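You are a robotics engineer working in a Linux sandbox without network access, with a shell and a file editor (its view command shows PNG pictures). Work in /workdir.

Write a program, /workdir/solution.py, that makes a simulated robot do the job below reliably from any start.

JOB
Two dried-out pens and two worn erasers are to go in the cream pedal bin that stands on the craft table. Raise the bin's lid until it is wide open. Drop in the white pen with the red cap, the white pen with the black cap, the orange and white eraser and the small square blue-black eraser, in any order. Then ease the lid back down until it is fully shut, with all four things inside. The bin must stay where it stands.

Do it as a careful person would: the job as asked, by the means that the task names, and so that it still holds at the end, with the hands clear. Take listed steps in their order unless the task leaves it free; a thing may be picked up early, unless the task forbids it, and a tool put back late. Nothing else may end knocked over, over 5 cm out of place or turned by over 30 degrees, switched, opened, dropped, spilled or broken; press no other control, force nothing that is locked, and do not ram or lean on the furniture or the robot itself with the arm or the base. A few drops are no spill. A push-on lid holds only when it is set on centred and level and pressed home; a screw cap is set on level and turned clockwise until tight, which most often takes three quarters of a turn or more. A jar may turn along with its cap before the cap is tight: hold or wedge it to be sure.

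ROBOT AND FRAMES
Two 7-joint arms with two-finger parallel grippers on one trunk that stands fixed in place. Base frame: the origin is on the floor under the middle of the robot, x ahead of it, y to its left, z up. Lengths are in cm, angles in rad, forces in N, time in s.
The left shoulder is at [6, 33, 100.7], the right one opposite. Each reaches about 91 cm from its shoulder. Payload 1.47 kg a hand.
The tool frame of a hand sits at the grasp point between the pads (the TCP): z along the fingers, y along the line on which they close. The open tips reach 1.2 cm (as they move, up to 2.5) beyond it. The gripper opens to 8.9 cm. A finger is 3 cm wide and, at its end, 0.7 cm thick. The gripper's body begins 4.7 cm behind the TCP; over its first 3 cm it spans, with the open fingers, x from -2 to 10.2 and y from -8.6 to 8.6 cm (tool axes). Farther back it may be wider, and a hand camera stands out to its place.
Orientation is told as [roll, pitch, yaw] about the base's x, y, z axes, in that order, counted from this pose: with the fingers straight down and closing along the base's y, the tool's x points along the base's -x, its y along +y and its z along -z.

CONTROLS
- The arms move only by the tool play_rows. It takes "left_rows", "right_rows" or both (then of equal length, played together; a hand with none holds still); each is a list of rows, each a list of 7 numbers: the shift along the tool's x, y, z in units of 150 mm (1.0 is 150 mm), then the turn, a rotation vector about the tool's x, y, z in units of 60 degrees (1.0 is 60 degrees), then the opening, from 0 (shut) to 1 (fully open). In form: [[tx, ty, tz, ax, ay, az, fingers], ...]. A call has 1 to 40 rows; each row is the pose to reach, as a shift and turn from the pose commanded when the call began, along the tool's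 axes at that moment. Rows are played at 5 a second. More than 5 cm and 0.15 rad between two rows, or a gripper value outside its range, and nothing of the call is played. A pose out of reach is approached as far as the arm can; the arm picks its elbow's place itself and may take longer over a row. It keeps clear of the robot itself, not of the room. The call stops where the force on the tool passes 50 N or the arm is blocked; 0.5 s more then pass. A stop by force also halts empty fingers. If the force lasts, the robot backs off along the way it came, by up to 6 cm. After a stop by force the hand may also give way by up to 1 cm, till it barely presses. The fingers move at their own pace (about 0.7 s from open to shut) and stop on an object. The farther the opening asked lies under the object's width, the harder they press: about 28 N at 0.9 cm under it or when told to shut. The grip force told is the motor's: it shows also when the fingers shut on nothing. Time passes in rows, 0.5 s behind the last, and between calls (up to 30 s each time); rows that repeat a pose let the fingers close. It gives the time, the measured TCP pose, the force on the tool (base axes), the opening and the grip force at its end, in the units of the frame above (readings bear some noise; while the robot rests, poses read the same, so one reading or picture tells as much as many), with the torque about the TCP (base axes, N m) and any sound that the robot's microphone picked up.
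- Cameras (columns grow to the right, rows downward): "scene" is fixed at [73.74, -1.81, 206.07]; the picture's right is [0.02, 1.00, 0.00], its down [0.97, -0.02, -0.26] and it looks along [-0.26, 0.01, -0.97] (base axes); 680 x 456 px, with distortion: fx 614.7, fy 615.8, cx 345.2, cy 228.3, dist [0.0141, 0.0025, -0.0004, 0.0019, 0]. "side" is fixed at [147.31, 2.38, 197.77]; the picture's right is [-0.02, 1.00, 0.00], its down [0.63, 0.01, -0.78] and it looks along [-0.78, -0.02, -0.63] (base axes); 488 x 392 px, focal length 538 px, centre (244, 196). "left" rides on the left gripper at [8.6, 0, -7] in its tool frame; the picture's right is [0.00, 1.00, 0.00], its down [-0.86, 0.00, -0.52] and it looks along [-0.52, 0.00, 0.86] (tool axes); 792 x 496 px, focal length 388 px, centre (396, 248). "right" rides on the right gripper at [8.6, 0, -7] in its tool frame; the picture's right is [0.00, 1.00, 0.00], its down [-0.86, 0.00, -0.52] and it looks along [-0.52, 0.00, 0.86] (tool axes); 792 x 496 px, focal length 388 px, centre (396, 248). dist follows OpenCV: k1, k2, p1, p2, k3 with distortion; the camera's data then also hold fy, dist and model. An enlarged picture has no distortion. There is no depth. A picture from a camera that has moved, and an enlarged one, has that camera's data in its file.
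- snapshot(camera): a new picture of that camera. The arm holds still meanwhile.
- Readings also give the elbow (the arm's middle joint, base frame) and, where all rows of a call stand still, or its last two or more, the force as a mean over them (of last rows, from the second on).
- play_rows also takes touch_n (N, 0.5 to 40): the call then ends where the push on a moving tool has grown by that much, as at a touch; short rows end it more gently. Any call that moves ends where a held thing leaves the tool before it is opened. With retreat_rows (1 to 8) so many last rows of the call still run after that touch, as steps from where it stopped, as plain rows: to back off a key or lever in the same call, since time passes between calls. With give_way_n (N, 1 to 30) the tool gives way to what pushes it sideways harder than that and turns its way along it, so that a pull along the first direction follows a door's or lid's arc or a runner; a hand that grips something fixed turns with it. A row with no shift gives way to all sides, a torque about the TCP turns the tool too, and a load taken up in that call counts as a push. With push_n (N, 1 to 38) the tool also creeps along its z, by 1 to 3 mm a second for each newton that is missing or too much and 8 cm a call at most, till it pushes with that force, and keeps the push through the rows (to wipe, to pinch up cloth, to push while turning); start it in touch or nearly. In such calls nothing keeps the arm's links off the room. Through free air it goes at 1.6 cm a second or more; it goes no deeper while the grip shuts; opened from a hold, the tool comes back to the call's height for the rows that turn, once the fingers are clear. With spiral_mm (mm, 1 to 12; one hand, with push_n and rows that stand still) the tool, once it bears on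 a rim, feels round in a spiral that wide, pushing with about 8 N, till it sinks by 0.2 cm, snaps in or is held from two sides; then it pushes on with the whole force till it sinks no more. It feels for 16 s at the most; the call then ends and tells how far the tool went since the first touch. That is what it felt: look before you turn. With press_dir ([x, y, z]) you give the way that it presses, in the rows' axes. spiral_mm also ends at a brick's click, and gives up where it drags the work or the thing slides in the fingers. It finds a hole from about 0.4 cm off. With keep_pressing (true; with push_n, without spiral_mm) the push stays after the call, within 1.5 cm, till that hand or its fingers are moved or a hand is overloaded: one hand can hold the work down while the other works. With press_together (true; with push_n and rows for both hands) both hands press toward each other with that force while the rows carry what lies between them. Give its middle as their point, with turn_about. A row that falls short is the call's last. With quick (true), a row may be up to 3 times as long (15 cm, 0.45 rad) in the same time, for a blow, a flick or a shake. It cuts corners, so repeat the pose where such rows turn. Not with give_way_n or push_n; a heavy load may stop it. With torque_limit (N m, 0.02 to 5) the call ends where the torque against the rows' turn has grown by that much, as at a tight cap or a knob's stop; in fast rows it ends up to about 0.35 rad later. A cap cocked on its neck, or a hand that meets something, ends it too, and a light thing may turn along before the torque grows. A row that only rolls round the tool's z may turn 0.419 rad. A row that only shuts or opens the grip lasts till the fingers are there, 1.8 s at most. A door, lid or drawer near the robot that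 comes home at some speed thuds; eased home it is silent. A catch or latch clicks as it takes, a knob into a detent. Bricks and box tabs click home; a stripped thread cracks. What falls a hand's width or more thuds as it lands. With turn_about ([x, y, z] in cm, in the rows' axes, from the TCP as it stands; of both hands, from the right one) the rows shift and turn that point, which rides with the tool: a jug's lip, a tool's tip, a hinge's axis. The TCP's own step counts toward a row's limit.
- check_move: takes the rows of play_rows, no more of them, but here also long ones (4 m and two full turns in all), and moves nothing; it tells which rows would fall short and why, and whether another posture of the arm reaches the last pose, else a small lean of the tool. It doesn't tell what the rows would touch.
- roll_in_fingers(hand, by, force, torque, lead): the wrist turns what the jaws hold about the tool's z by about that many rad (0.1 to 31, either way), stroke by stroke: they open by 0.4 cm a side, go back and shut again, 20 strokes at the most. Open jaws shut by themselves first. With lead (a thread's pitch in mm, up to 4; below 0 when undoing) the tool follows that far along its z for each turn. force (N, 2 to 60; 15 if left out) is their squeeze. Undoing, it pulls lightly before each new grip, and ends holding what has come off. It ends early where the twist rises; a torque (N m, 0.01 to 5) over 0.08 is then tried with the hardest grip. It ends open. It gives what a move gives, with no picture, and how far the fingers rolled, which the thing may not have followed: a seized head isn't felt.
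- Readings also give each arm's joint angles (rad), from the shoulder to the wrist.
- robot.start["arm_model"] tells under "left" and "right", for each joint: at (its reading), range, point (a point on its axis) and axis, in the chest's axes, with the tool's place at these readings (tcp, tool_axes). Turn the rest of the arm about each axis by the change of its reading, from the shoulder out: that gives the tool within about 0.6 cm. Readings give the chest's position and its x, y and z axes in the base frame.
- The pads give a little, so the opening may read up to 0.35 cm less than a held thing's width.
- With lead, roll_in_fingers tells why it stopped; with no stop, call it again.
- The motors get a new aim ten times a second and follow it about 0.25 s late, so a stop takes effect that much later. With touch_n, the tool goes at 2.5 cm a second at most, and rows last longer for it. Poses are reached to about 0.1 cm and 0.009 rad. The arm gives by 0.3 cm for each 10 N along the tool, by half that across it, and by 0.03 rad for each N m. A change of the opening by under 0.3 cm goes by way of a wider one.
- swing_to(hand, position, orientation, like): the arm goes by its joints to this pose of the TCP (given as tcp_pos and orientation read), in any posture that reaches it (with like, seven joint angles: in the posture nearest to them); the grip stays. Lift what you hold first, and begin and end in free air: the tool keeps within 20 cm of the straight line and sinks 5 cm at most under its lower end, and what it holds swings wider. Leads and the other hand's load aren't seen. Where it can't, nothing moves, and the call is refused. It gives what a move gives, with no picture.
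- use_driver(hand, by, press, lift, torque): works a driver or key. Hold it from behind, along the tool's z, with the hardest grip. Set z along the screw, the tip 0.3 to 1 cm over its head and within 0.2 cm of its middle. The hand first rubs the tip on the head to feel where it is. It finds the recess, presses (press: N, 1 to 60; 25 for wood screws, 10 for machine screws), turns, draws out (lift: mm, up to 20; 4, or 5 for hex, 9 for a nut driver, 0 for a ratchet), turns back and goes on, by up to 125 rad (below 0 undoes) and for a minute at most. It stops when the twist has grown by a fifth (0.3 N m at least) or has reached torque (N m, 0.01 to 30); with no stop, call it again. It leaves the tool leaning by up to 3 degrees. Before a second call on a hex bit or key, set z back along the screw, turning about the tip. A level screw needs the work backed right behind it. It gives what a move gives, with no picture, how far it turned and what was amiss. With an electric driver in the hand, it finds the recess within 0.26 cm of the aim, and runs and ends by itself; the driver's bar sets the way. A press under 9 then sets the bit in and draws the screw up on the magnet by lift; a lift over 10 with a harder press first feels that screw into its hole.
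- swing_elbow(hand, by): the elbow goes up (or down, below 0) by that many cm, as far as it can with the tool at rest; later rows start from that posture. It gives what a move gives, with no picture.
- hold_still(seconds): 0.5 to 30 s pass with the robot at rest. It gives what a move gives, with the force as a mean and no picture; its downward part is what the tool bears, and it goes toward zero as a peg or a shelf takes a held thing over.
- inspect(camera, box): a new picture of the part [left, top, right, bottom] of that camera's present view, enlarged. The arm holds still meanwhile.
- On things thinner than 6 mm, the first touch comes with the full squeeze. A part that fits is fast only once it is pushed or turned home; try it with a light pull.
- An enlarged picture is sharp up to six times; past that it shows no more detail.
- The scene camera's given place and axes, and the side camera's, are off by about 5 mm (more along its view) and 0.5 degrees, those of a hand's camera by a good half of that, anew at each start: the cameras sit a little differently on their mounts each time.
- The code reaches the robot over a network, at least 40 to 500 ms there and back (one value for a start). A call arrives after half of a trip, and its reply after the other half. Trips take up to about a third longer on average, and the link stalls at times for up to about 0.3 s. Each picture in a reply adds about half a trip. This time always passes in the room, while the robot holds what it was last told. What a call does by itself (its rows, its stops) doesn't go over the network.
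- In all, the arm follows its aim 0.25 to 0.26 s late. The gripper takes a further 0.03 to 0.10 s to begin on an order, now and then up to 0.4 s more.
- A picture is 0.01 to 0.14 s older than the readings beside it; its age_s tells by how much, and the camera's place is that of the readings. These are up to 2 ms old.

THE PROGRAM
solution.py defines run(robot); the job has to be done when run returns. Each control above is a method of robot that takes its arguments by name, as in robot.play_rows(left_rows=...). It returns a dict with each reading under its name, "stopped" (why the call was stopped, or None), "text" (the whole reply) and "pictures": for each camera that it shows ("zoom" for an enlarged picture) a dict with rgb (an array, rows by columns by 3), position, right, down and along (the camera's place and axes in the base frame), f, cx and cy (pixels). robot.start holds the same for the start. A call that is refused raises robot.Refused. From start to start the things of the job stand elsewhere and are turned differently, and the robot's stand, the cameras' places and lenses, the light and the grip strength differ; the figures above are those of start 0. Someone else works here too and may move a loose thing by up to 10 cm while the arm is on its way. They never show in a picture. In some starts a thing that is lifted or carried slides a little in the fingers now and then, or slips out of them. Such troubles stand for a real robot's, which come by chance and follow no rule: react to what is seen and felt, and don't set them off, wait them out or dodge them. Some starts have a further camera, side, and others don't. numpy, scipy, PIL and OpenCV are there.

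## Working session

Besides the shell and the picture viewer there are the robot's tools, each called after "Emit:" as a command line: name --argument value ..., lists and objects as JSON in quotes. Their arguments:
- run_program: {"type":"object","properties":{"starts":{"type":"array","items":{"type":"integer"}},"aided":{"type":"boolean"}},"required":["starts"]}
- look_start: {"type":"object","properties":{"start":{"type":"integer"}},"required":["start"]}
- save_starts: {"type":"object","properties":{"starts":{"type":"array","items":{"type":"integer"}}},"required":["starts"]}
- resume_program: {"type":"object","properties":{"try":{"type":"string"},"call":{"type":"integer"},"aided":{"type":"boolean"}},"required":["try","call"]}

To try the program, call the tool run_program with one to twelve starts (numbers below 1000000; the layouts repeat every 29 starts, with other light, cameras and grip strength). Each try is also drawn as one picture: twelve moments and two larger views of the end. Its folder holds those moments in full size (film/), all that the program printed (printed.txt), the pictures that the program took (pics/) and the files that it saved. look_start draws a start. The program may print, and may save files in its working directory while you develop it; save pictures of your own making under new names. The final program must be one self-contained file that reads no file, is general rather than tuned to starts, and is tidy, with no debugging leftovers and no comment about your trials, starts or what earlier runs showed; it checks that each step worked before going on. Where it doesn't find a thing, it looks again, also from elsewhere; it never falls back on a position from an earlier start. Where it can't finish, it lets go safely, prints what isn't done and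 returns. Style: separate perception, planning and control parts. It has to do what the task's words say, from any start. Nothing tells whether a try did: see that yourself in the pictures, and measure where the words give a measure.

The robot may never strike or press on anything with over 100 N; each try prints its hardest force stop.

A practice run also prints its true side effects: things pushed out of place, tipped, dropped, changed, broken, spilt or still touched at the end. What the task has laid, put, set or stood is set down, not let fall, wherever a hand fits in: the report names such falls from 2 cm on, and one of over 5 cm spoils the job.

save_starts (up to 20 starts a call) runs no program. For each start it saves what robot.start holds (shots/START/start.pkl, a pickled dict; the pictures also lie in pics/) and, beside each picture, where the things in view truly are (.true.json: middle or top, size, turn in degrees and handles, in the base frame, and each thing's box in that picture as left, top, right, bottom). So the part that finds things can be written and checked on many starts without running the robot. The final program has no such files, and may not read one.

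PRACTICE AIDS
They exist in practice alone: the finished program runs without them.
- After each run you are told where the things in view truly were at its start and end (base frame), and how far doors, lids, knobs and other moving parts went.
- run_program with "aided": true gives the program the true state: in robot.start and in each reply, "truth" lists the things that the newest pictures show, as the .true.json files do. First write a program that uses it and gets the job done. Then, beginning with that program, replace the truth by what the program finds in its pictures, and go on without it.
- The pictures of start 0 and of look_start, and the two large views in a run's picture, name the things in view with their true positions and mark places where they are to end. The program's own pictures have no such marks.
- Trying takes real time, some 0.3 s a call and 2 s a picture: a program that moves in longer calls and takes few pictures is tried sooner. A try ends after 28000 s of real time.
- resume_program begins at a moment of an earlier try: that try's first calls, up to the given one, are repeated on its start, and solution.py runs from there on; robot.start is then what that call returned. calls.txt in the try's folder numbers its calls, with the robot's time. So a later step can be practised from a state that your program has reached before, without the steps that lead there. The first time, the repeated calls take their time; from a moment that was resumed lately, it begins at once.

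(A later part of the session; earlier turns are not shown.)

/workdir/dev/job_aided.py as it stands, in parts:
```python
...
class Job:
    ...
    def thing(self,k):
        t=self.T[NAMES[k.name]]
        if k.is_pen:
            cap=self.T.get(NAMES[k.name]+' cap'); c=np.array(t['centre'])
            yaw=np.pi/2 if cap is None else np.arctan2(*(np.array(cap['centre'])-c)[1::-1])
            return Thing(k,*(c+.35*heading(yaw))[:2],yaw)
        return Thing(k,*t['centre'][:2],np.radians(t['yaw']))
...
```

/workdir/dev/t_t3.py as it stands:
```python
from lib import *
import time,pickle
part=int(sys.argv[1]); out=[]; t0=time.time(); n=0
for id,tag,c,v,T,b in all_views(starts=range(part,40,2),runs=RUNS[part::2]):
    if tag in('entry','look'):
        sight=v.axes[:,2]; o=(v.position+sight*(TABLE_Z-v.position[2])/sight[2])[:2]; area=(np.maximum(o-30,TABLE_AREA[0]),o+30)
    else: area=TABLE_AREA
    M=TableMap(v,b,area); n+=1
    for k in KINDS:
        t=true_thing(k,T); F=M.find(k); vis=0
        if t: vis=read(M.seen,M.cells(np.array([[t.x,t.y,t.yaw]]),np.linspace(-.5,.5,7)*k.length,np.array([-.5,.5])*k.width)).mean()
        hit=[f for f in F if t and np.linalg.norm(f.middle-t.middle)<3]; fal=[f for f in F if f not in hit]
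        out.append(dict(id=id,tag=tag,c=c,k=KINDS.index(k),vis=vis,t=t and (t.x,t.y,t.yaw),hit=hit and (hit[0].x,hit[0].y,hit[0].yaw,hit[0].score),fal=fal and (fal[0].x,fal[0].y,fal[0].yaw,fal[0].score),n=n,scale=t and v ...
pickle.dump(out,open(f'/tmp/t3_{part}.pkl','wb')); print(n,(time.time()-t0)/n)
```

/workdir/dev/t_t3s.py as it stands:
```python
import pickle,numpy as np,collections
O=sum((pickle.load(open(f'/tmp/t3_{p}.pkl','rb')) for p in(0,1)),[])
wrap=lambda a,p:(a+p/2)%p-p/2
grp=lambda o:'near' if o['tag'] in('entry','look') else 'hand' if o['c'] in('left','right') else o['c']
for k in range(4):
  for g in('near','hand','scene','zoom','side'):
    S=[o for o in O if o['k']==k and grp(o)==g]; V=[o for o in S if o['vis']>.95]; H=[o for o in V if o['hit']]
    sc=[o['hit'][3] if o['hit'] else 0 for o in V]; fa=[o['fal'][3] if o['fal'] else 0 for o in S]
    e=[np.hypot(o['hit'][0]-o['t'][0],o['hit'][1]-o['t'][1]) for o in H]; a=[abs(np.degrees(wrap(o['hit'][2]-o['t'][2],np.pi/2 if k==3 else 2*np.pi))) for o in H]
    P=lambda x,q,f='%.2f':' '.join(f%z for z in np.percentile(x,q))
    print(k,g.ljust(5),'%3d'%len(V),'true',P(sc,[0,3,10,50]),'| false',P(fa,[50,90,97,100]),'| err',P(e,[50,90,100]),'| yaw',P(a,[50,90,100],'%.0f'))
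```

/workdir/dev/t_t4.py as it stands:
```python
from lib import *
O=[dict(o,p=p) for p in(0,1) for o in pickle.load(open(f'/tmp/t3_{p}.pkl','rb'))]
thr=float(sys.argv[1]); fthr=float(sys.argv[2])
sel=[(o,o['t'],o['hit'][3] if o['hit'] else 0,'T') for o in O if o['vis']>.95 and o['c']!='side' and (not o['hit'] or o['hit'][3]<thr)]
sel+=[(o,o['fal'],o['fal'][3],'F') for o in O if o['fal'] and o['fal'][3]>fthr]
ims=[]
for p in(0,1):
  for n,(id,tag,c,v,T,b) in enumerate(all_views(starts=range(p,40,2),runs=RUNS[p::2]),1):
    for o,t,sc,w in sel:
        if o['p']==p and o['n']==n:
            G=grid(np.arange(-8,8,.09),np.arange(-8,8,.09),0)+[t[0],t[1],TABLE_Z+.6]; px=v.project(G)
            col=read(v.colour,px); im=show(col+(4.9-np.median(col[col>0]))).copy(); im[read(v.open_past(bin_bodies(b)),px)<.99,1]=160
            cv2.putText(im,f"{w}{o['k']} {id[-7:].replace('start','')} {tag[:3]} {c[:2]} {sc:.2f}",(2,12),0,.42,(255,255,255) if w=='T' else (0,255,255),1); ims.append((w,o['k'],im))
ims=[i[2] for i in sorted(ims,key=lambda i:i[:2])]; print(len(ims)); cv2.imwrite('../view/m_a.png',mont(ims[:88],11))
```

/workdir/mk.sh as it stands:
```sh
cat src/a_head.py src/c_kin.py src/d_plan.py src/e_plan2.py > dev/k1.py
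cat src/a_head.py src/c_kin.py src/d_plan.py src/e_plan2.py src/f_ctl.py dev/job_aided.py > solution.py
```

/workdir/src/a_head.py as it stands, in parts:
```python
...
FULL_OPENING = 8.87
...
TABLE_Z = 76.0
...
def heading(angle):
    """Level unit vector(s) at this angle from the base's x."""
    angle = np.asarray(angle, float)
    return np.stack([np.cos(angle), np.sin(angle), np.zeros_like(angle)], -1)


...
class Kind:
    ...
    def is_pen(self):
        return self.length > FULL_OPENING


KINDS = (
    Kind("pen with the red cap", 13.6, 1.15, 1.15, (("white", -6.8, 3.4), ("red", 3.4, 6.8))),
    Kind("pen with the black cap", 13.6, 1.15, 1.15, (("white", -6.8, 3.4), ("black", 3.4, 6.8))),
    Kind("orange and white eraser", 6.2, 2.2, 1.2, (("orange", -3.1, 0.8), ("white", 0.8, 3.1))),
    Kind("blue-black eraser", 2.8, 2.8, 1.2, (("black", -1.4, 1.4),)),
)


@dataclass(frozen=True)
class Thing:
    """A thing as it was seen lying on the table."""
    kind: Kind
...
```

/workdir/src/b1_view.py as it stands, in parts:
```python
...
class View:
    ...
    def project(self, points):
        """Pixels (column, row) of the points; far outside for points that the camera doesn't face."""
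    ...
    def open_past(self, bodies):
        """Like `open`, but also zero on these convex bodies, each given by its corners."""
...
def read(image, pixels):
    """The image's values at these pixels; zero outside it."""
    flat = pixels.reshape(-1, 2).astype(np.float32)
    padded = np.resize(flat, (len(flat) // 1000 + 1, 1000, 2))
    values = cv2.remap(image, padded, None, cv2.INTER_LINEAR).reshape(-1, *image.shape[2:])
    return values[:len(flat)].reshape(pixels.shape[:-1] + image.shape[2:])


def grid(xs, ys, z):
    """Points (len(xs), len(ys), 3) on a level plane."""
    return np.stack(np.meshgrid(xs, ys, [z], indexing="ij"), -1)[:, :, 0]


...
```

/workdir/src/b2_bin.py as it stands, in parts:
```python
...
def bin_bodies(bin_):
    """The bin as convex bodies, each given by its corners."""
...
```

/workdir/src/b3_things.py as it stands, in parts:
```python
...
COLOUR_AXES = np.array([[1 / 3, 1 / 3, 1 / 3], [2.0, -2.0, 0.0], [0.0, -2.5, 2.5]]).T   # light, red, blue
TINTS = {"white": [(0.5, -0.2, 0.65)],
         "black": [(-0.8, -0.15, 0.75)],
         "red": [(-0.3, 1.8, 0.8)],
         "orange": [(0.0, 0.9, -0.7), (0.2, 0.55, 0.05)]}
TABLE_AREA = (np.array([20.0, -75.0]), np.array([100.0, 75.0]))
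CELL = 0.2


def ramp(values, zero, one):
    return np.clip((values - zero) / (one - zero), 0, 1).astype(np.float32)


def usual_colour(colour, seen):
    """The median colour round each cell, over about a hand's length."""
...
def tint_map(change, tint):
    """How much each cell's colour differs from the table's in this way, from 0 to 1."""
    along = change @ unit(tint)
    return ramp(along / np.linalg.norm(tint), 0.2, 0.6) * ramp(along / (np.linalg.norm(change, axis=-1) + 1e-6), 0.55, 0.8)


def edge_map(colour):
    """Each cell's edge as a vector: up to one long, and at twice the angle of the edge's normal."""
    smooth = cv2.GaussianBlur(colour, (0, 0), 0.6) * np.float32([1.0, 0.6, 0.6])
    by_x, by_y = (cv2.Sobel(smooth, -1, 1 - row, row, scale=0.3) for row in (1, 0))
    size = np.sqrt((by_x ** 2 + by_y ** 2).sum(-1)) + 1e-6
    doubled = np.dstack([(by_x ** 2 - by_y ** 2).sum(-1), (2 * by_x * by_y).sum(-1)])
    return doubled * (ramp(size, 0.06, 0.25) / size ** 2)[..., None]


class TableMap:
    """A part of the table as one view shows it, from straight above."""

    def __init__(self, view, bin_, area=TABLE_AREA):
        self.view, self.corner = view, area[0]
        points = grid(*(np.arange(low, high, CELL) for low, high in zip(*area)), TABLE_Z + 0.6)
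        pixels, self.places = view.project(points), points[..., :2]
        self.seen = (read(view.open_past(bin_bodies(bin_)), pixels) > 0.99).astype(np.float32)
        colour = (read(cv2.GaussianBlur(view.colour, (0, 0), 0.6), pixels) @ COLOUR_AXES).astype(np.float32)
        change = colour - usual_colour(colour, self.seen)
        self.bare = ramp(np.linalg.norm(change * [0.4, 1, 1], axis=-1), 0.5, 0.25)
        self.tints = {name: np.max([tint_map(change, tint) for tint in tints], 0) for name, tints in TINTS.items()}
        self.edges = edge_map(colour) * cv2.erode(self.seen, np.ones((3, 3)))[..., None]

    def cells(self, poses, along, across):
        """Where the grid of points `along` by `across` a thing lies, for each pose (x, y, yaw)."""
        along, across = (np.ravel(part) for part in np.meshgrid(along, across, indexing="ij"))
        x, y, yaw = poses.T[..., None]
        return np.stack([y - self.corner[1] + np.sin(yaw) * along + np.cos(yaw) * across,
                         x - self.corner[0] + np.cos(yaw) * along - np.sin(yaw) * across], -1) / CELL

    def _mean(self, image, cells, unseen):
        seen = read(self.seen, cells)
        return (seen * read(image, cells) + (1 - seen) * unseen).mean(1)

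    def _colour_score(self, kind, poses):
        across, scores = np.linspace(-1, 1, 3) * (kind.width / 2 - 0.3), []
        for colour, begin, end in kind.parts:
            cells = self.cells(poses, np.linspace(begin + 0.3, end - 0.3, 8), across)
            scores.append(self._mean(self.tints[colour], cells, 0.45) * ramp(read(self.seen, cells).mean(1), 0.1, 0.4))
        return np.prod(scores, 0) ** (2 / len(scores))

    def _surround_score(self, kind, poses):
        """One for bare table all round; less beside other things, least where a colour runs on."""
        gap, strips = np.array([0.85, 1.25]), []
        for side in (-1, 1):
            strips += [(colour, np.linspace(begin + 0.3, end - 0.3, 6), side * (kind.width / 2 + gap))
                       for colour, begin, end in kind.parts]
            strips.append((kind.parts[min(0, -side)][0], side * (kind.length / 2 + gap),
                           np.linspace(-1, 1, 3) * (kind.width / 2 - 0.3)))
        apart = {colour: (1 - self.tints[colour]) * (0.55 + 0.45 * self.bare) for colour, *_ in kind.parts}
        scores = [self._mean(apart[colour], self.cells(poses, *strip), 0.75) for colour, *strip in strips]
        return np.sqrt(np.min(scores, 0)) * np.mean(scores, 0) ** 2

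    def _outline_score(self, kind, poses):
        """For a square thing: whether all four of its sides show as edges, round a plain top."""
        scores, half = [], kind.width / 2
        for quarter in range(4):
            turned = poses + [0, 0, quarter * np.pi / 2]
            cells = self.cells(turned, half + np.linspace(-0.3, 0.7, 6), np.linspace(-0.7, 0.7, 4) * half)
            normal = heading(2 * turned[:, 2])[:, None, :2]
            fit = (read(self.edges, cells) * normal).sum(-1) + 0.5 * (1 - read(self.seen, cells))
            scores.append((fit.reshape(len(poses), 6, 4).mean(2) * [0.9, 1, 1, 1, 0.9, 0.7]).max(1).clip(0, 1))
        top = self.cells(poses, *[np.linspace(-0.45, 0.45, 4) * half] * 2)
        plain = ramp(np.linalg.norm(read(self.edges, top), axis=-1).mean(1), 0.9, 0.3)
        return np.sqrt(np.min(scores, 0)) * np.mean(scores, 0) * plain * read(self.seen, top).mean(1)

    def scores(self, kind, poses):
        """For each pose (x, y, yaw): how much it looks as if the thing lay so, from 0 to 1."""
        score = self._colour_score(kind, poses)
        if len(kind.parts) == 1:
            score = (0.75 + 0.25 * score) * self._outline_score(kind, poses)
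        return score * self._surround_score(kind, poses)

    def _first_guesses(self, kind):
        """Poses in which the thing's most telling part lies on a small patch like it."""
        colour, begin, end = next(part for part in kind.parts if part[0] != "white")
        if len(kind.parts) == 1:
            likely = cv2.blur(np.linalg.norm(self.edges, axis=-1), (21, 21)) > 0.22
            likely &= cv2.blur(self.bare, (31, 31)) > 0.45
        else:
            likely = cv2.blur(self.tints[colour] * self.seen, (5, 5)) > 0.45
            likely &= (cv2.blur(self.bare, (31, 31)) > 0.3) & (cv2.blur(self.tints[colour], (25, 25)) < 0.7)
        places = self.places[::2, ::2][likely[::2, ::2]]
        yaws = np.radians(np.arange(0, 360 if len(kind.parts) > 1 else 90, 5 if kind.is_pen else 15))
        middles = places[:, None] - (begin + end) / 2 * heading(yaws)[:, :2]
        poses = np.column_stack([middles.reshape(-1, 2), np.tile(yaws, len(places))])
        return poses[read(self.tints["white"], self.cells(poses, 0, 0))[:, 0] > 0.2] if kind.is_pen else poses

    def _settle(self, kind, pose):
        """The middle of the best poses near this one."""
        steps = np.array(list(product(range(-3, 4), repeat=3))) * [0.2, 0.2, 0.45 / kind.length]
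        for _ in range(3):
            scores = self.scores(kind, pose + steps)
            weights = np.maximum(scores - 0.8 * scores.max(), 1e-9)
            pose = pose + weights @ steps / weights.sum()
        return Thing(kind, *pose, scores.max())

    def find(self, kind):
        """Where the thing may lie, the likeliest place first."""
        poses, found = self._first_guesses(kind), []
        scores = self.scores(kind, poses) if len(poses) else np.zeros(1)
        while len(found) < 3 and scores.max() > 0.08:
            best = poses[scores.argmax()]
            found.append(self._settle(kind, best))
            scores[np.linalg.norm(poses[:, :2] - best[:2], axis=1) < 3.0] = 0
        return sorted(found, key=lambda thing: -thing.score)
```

View /workdir/view/m_a.png

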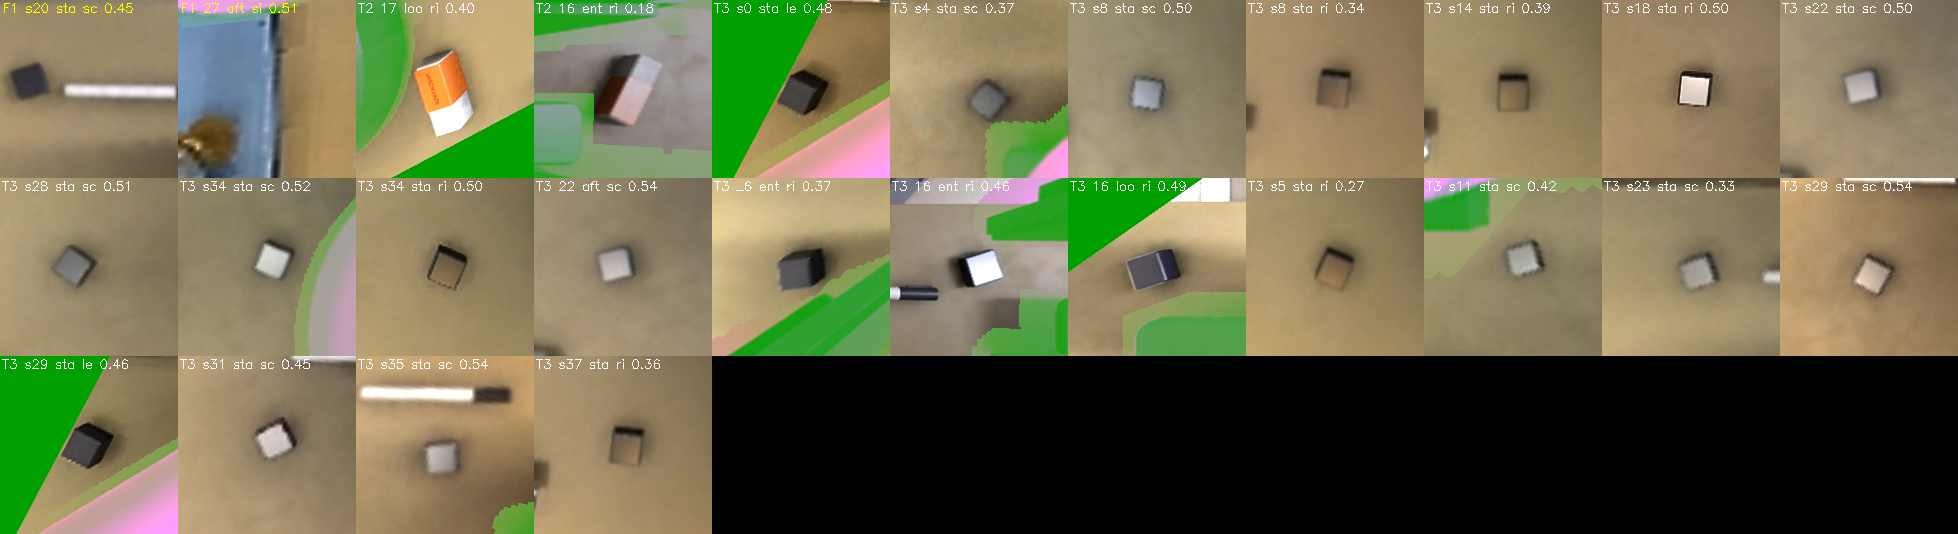

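```bash
cd /workdir && python3 - <<'EOF'
s=open('src/b3_things.py').read()
a=s.index('class TableMap'); 
s=s[:a]+'''class TableMap:
    """A part of the table as one view shows it, from straight above."""

    def __init__(self, view, bin_, area=TABLE_AREA):
        self.camera, self.corner = view.position, area[0]
        points = grid(*(np.arange(low, high, CELL) for low, high in zip(*area)), TABLE_Z + MAP_HEIGHT)
        pixels, self.places = view.project(points), points[..., :2]
        self.seen = (read(view.open_past(bin_bodies(bin_)), pixels) > 0.99).astype(np.float32)
        colour = (read(cv2.GaussianBlur(view.colour, (0, 0), 0.6), pixels) @ COLOUR_AXES).astype(np.float32)
        change = colour - usual_colour(colour, self.seen)
        self.bare = ramp(np.linalg.norm(change * [0.4, 1, 1], axis=-1), 0.5, 0.25)
        self.tints = {name: np.max([tint_map(change, tint) for tint in tints], 0) for name, tints in TINTS.items()}
        self.edges = edge_map(colour) * cv2.erode(self.seen, np.ones((3, 3)))[..., None]

    def _cells(self, poses, along, across):
        """Where the grid of points `along` by `across` a thing lies, for each pose (x, y, yaw)."""
        along, across = (np.ravel(part) for part in np.meshgrid(along, across, indexing="ij"))
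        x, y, yaw = poses.T[..., None]
        return np.stack([y - self.corner[1] + np.sin(yaw) * along + np.cos(yaw) * across,
                         x - self.corner[0] + np.cos(yaw) * along - np.sin(yaw) * across], -1) / CELL

    def _raised(self, poses, height):
        """The poses at which the map shows what lies at this height over them."""
        lean = (poses[:, :2] - self.camera[:2]) / (self.camera[2] - TABLE_Z - height)
        return poses + np.pad(lean * (height - MAP_HEIGHT), ((0, 0), (0, 1)))

    def _side(self, kind, poses, quarter):
        """Poses in the middle of one side of the thing's outline, facing out; and half that side's length."""
        reach, half = np.roll([kind.length / 2, kind.width / 2], quarter)
        poses = poses + [0, 0, quarter * np.pi / 2]
        foot, top, out = self._raised(poses, 0.0), self._raised(poses, kind.height), heading(poses[:, 2])
        return np.where(((top - foot) * out).sum(1, keepdims=True) > 0, top, foot) + reach * out, half

    def _mean(self, image, cells, unseen):
        seen = read(self.seen, cells)
        return (seen * read(image, cells) + (1 - seen) * unseen).mean(1)

    def _colour_score(self, kind, poses):
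        poses, scores = self._raised(poses, kind.height / 2), []
        for colour, begin, end in kind.parts:
            cells = self._cells(poses, np.linspace(begin + 0.3, end - 0.3, 8), np.linspace(-1, 1, 3) * (kind.width / 2 - 0.3))
            scores.append(self._mean(self.tints[colour], cells, 0.45) * ramp(read(self.seen, cells).mean(1), 0.1, 0.4))
        return np.prod(scores, 0) ** (2 / len(scores))

    def _surround_score(self, kind, poses):
        """One for bare table all round; less beside other things, least where a colour runs on."""
        apart = {colour: (1 - self.tints[colour]) * (0.55 + 0.45 * self.bare) for colour, *_ in kind.parts}
        scores = []
        for quarter in range(4):
            side, half = self._side(kind, poses, quarter)
            if quarter % 2:
                strips = [(colour, (quarter - 2) * np.linspace(begin + 0.3, end - 0.3, 6)) for colour, begin, end in kind.parts]
            else:
                strips = [(kind.parts[0 if quarter else -1][0], np.linspace(-1, 1, 3) * (half - 0.3))]
            scores += [self._mean(apart[colour], self._cells(side, (0.65, 1.05), strip), 0.75) for colour, strip in strips]
        return np.sqrt(np.min(scores, 0)) * np.mean(scores, 0) ** 2

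    def _outline_score(self, kind, poses):
        """Whether all four sides of a block show as edges, round a plain top."""
        scores = []
        for quarter in range(4):
            side, half = self._side(kind, poses, quarter)
            cells = self._cells(side, (-0.2, 0.0, 0.2), np.linspace(-0.7, 0.7, 4) * half)
            fit = (read(self.edges, cells) * heading(2 * side[:, 2:])[..., :2]).sum(-1) + 0.4 * (1 - read(self.seen, cells))
            scores.append(fit.reshape(-1, 3, 4).mean(2).max(1).clip(0, 1))
        top = self._cells(self._raised(poses, kind.height),
                          *(np.linspace(-1, 1, 3) * max(0.0, size / 2 - 0.8) for size in (kind.length, kind.width)))
        plain = ramp(np.linalg.norm(read(self.edges, top), axis=-1).mean(1), 1.1, 0.5)
        return np.sqrt(np.min(scores, 0)) * np.mean(scores, 0) * plain * read(self.seen, top).mean(1)

    def _scores(self, kind, poses):
        """For each pose (x, y, yaw): how much it looks as if the thing lay so, from 0 to 1."""
        score = self._colour_score(kind, poses)
        if kind.is_block:
            score = (0.8 + 0.2 * score) * self._outline_score(kind, poses)
        return score * self._surround_score(kind, poses)

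    def _first_guesses(self, kind):
        """Poses in which the thing's most telling part lies on a small patch like it."""
        colour, begin, end = next(part for part in kind.parts if part[0] != "white")
        if kind.is_block:
            likely = cv2.blur(np.linalg.norm(self.edges, axis=-1), (21, 21)) > 0.25
            likely &= cv2.blur(self.bare, (31, 31)) > 0.45
        else:
            likely = cv2.blur(self.tints[colour] * self.seen, (5, 5)) > 0.45
            likely &= (cv2.blur(self.bare, (31, 31)) > 0.3) & (cv2.blur(self.tints[colour], (25, 25)) < 0.7)
        places = self.places[::2, ::2][likely[::2, ::2]]
        yaws = np.arange(0, kind.symmetry, np.radians(5 if kind.is_pen else 15))
        middles = places[:, None] - (begin + end) / 2 * heading(yaws)[:, :2]
        poses = np.column_stack([middles.reshape(-1, 2), np.tile(yaws, len(places))])
        return poses[read(self.tints["white"], self._cells(poses, 0, 0))[:, 0] > 0.2] if kind.is_pen else poses

    def _settle(self, kind, pose):
        """The middle of the best poses near this one."""
        steps = np.array(list(product(range(-3, 4), repeat=3))) * [0.15, 0.15, 0.35 / kind.length]
        for _ in range(4):
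            scores = self._scores(kind, pose + steps)
            weights = np.maximum(scores - 0.8 * scores.max(), 1e-9)
            pose = pose + weights @ steps / weights.sum()
        return Thing(kind, *pose, scores.max())

    def find(self, kind):
        """Where the thing may lie, the likeliest place first."""
        poses, found = self._first_guesses(kind), []
        scores = self._scores(kind, poses) if len(poses) else np.zeros(1)
        while len(found) < 3 and scores.max() > 0.08:
            best = poses[scores.argmax()]
            found.append(self._settle(kind, best))
            scores[np.linalg.norm(poses[:, :2] - best[:2], axis=1) < 3.0] = 0
        return sorted(found, key=lambda thing: -thing.score)

    def shows(self, thing):
        """The share of the thing's place that is in sight."""
        spans = (np.linspace(-0.5, 0.5, 5) * (size + 1.0) for size in (thing.kind.length, thing.kind.width))
        return float(read(self.seen, self._cells(np.array([[thing.x, thing.y, thing.yaw]]), *spans)).mean())
'''
s=s.replace("CELL = 0.2\n","CELL = 0.2\nMAP_HEIGHT = 0.6          # of the map's plane over the table\n").replace("ramp(size, 0.06, 0.25)","ramp(size, 0.04, 0.17)")
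open('src/b3_things.py','w').write(s)
s=open('src/a_head.py').read()
s=s.replace('''        return self.length > FULL_OPENING
''','''        return self.length > FULL_OPENING

    @property
    def is_block(self):
        return len(self.parts) == 1

    @property
    def symmetry(self):
        """The least turn after which it looks the same."""
        return 2 * np.pi if not self.is_block else np.pi / 2 if self.length == self.width else np.pi

    def on_edge(self):
        return replace(self, width=self.height, height=self.width)
''')
open('src/a_head.py','w').write(s)
EOF
cd dev; sed -i 's/vis=read(M.seen,M.cells.*$/vis=M.shows(t)/' t_t3.py; export OMP_NUM_THREADS=1; (python3 t_t3.py 0 & python3 t_t3.py 1; wait); python3 t_t3s.py; python3 t_t4.py 0.55 0.42
```

```text
171 0.4871957859797785
179 0.4793582282252818
0 near   25 true 0.91 0.91 0.93 1.00 | false 0.00 0.00 0.11 0.18 | err 0.17 0.31 0.43 | yaw 1 1 1
0 hand   52 true 0.67 0.88 0.96 1.00 | false 0.00 0.18 0.21 0.24 | err 0.24 0.43 0.99 | yaw 0 1 1
0 scene  46 true 0.78 0.88 0.93 0.98 | false 0.14 0.25 0.25 0.25 | err 1.12 1.55 1.89 | yaw 1 1 1
0 zoom   14 true 0.86 0.89 0.93 1.00 | false 0.00 0.16 0.19 0.22 | err 1.19 1.35 1.57 | yaw 0 1 2
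0 side   30 true 0.00 0.30 0.62 0.94 | false 0.00 0.16 0.24 0.25 | err 0.52 1.04 1.33 | yaw 1 2 3
1 near   21 true 0.78 0.78 0.80 0.99 | false 0.20 0.29 0.36 0.45 | err 0.28 0.49 0.60 | yaw 0 1 1
1 hand   46 true 0.83 0.94 1.00 1.00 | false 0.32 0.37 0.40 0.43 | err 0.26 0.46 0.63 | yaw 1 1 2
1 scene  38 true 0.87 0.91 0.94 0.99 | false 0.24 0.32 0.34 0.34 | err 0.76 1.24 1.56 | yaw 1 2 2
1 zoom    9 true 0.93 0.93 0.94 0.98 | false 0.21 0.26 0.30 0.34 | err 1.03 1.29 1.90 | yaw 1 2 2
1 side   24 true 0.33 0.55 0.73 0.93 | false 0.27 0.36 0.44 0.56 | err 0.53 0.91 1.12 | yaw 2 3 3
2 near   30 true 0.22 0.74 0.90 1.00 | false 0.00 0.23 0.24 0.26 | err 0.24 0.63 0.73 | yaw 1 2 11
2 hand   56 true 0.78 0.86 0.94 1.00 | false 0.23 0.29 0.32 0.36 | err 0.28 0.56 0.96 | yaw 2 4 9
2 scene  44 true 0.74 0.75 0.92 0.99 | false 0.22 0.28 0.30 0.34 | err 1.07 1.48 1.94 | yaw 2 3 5
2 zoom   10 true 0.77 0.78 0.81 0.97 | false 0.12 0.22 0.25 0.26 | err 1.12 1.28 1.48 | yaw 2 3 3
2 side   31 true 0.36 0.67 0.87 0.98 | false 0.28 0.39 0.41 0.49 | err 0.54 1.00 1.50 | yaw 3 6 8
3 near   34 true 0.59 0.60 0.71 0.85 | false 0.13 0.35 0.39 0.41 | err 0.16 0.26 0.40 | yaw 1 2 3
3 hand   54 true 0.49 0.55 0.66 0.84 | false 0.30 0.37 0.40 0.47 | err 0.24 0.43 0.79 | yaw 1 2 3
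3 scene  50 true 0.49 0.53 0.57 0.76 | false 0.33 0.47 0.48 0.53 | err 0.93 1.39 1.83 | yaw 1 2 2
3 zoom   13 true 0.66 0.67 0.67 0.87 | false 0.21 0.31 0.34 0.35 | err 1.06 1.17 1.80 | yaw 1 1 2
3 side   39 true 0.37 0.48 0.60 0.85 | false 0.27 0.42 0.45 0.47 | err 0.58 0.99 1.34 | yaw 1 3 4
27
```

View /workdir/view/m_a.png

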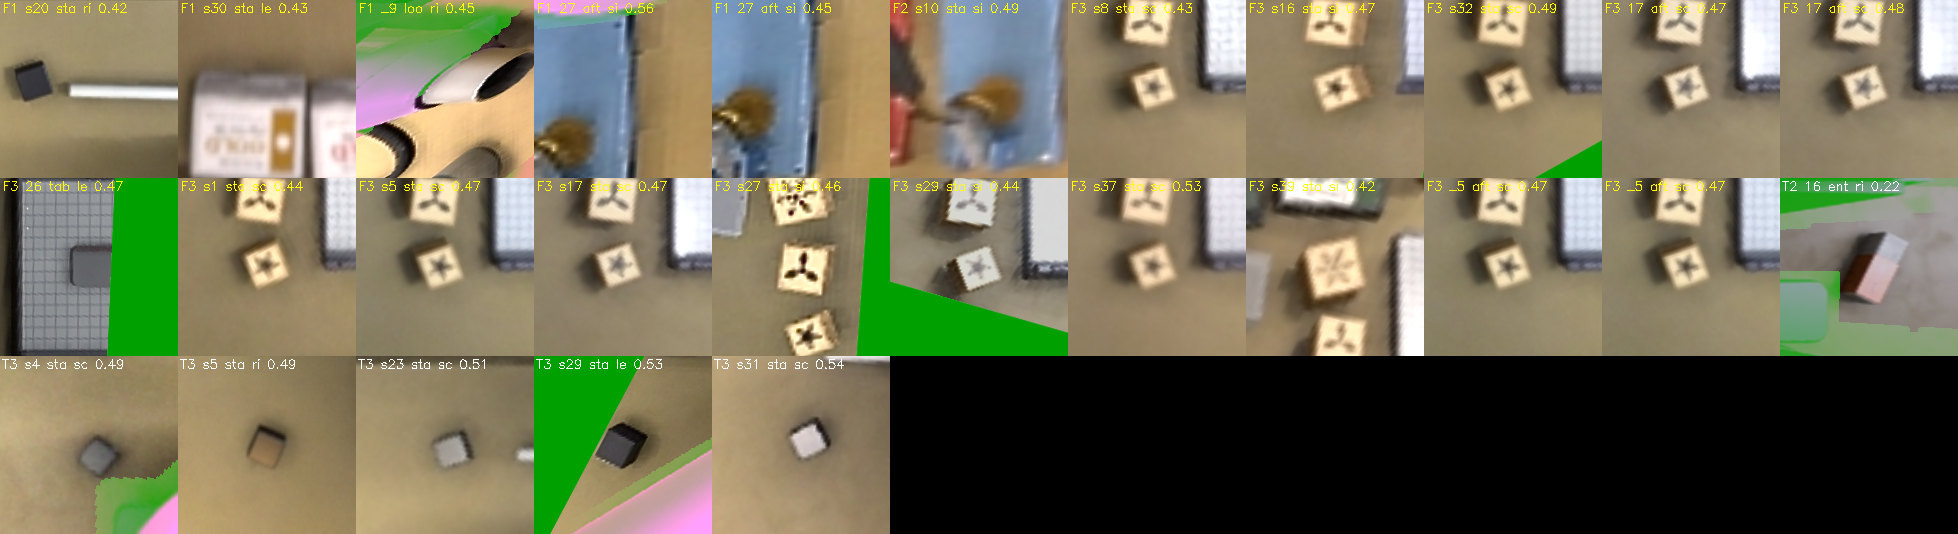

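```bash
cd /workdir && python3 - <<'EOF'
s=open('src/b3_things.py').read()
a=s.index('    def _outline_score'); b=s.index('    def _first_guesses')
s=s[:a]+'''    def _outline_score(self, kind, poses):
        """Whether all four sides of a block show as edges."""
        scores = []
        for quarter in range(4):
            side, half = self._side(kind, poses, quarter)
            cells = self._cells(side, (-0.2, 0.0, 0.2), np.linspace(-0.7, 0.7, 4) * half)
            fit = (read(self.edges, cells) * heading(2 * side[:, 2:])[..., :2]).sum(-1) + 0.4 * (1 - read(self.seen, cells))
            scores.append(fit.reshape(-1, 3, 4).mean(2).max(1).clip(0, 1))
        return np.sqrt(np.min(scores, 0)) * np.mean(scores, 0)

    def _glint_score(self, kind, poses):
        """Whether a block's top is plain, as it is where it mirrors a light."""
        spans = (np.linspace(-1, 1, 5) * (size / 2 - 0.55) for size in (kind.length, kind.width))
        cells = self._cells(self._raised(poses, kind.height), *spans)
        light = read(self.light, cells)
        rough = (light + light[:, ::-1]).std(1) / 2     # an even slope across the top cancels
        return ramp(rough, 0.11, 0.05) * read(self.seen, cells).min(1)

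    def _scores(self, kind, poses):
        """For each pose (x, y, yaw): how much it looks as if the thing lay so, from 0 to 1."""
        score = self._colour_score(kind, poses)
        if kind.is_block:
            score = np.maximum(np.sqrt(score), 0.8 * self._glint_score(kind, poses)) * self._outline_score(kind, poses)
        return score * self._surround_score(kind, poses)

'''+s[b:]
s=s.replace("        change = colour - usual_colour(colour, self.seen)\n","        change = colour - usual_colour(colour, self.seen)\n        self.light = cv2.GaussianBlur(change[..., 0], (0, 0), 0.6)\n")
open('src/b3_things.py','w').write(s)
EOF
cd dev; export OMP_NUM_THREADS=1; (python3 t_t3.py 0 & python3 t_t3.py 1; wait); python3 t_t3s.py | grep '^3'; python3 t_t4.py 0.5 0.36
```

```text
171 0.5055707393333926
179 0.5097467699530405
3 near   34 true 0.60 0.67 0.70 0.83 | false 0.11 0.34 0.38 0.40 | err 0.16 0.24 0.40 | yaw 1 2 3
3 hand   54 true 0.48 0.53 0.65 0.82 | false 0.28 0.37 0.41 0.51 | err 0.25 0.43 0.79 | yaw 1 2 3
3 scene  50 true 0.47 0.51 0.57 0.76 | false 0.26 0.32 0.34 0.38 | err 0.90 1.37 1.83 | yaw 1 2 2
3 zoom   13 true 0.65 0.65 0.66 0.85 | false 0.17 0.27 0.28 0.35 | err 1.03 1.17 1.80 | yaw 1 1 1
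3 side   39 true 0.37 0.48 0.71 0.86 | false 0.31 0.38 0.42 0.45 | err 0.52 0.93 1.41 | yaw 1 2 3
70
```

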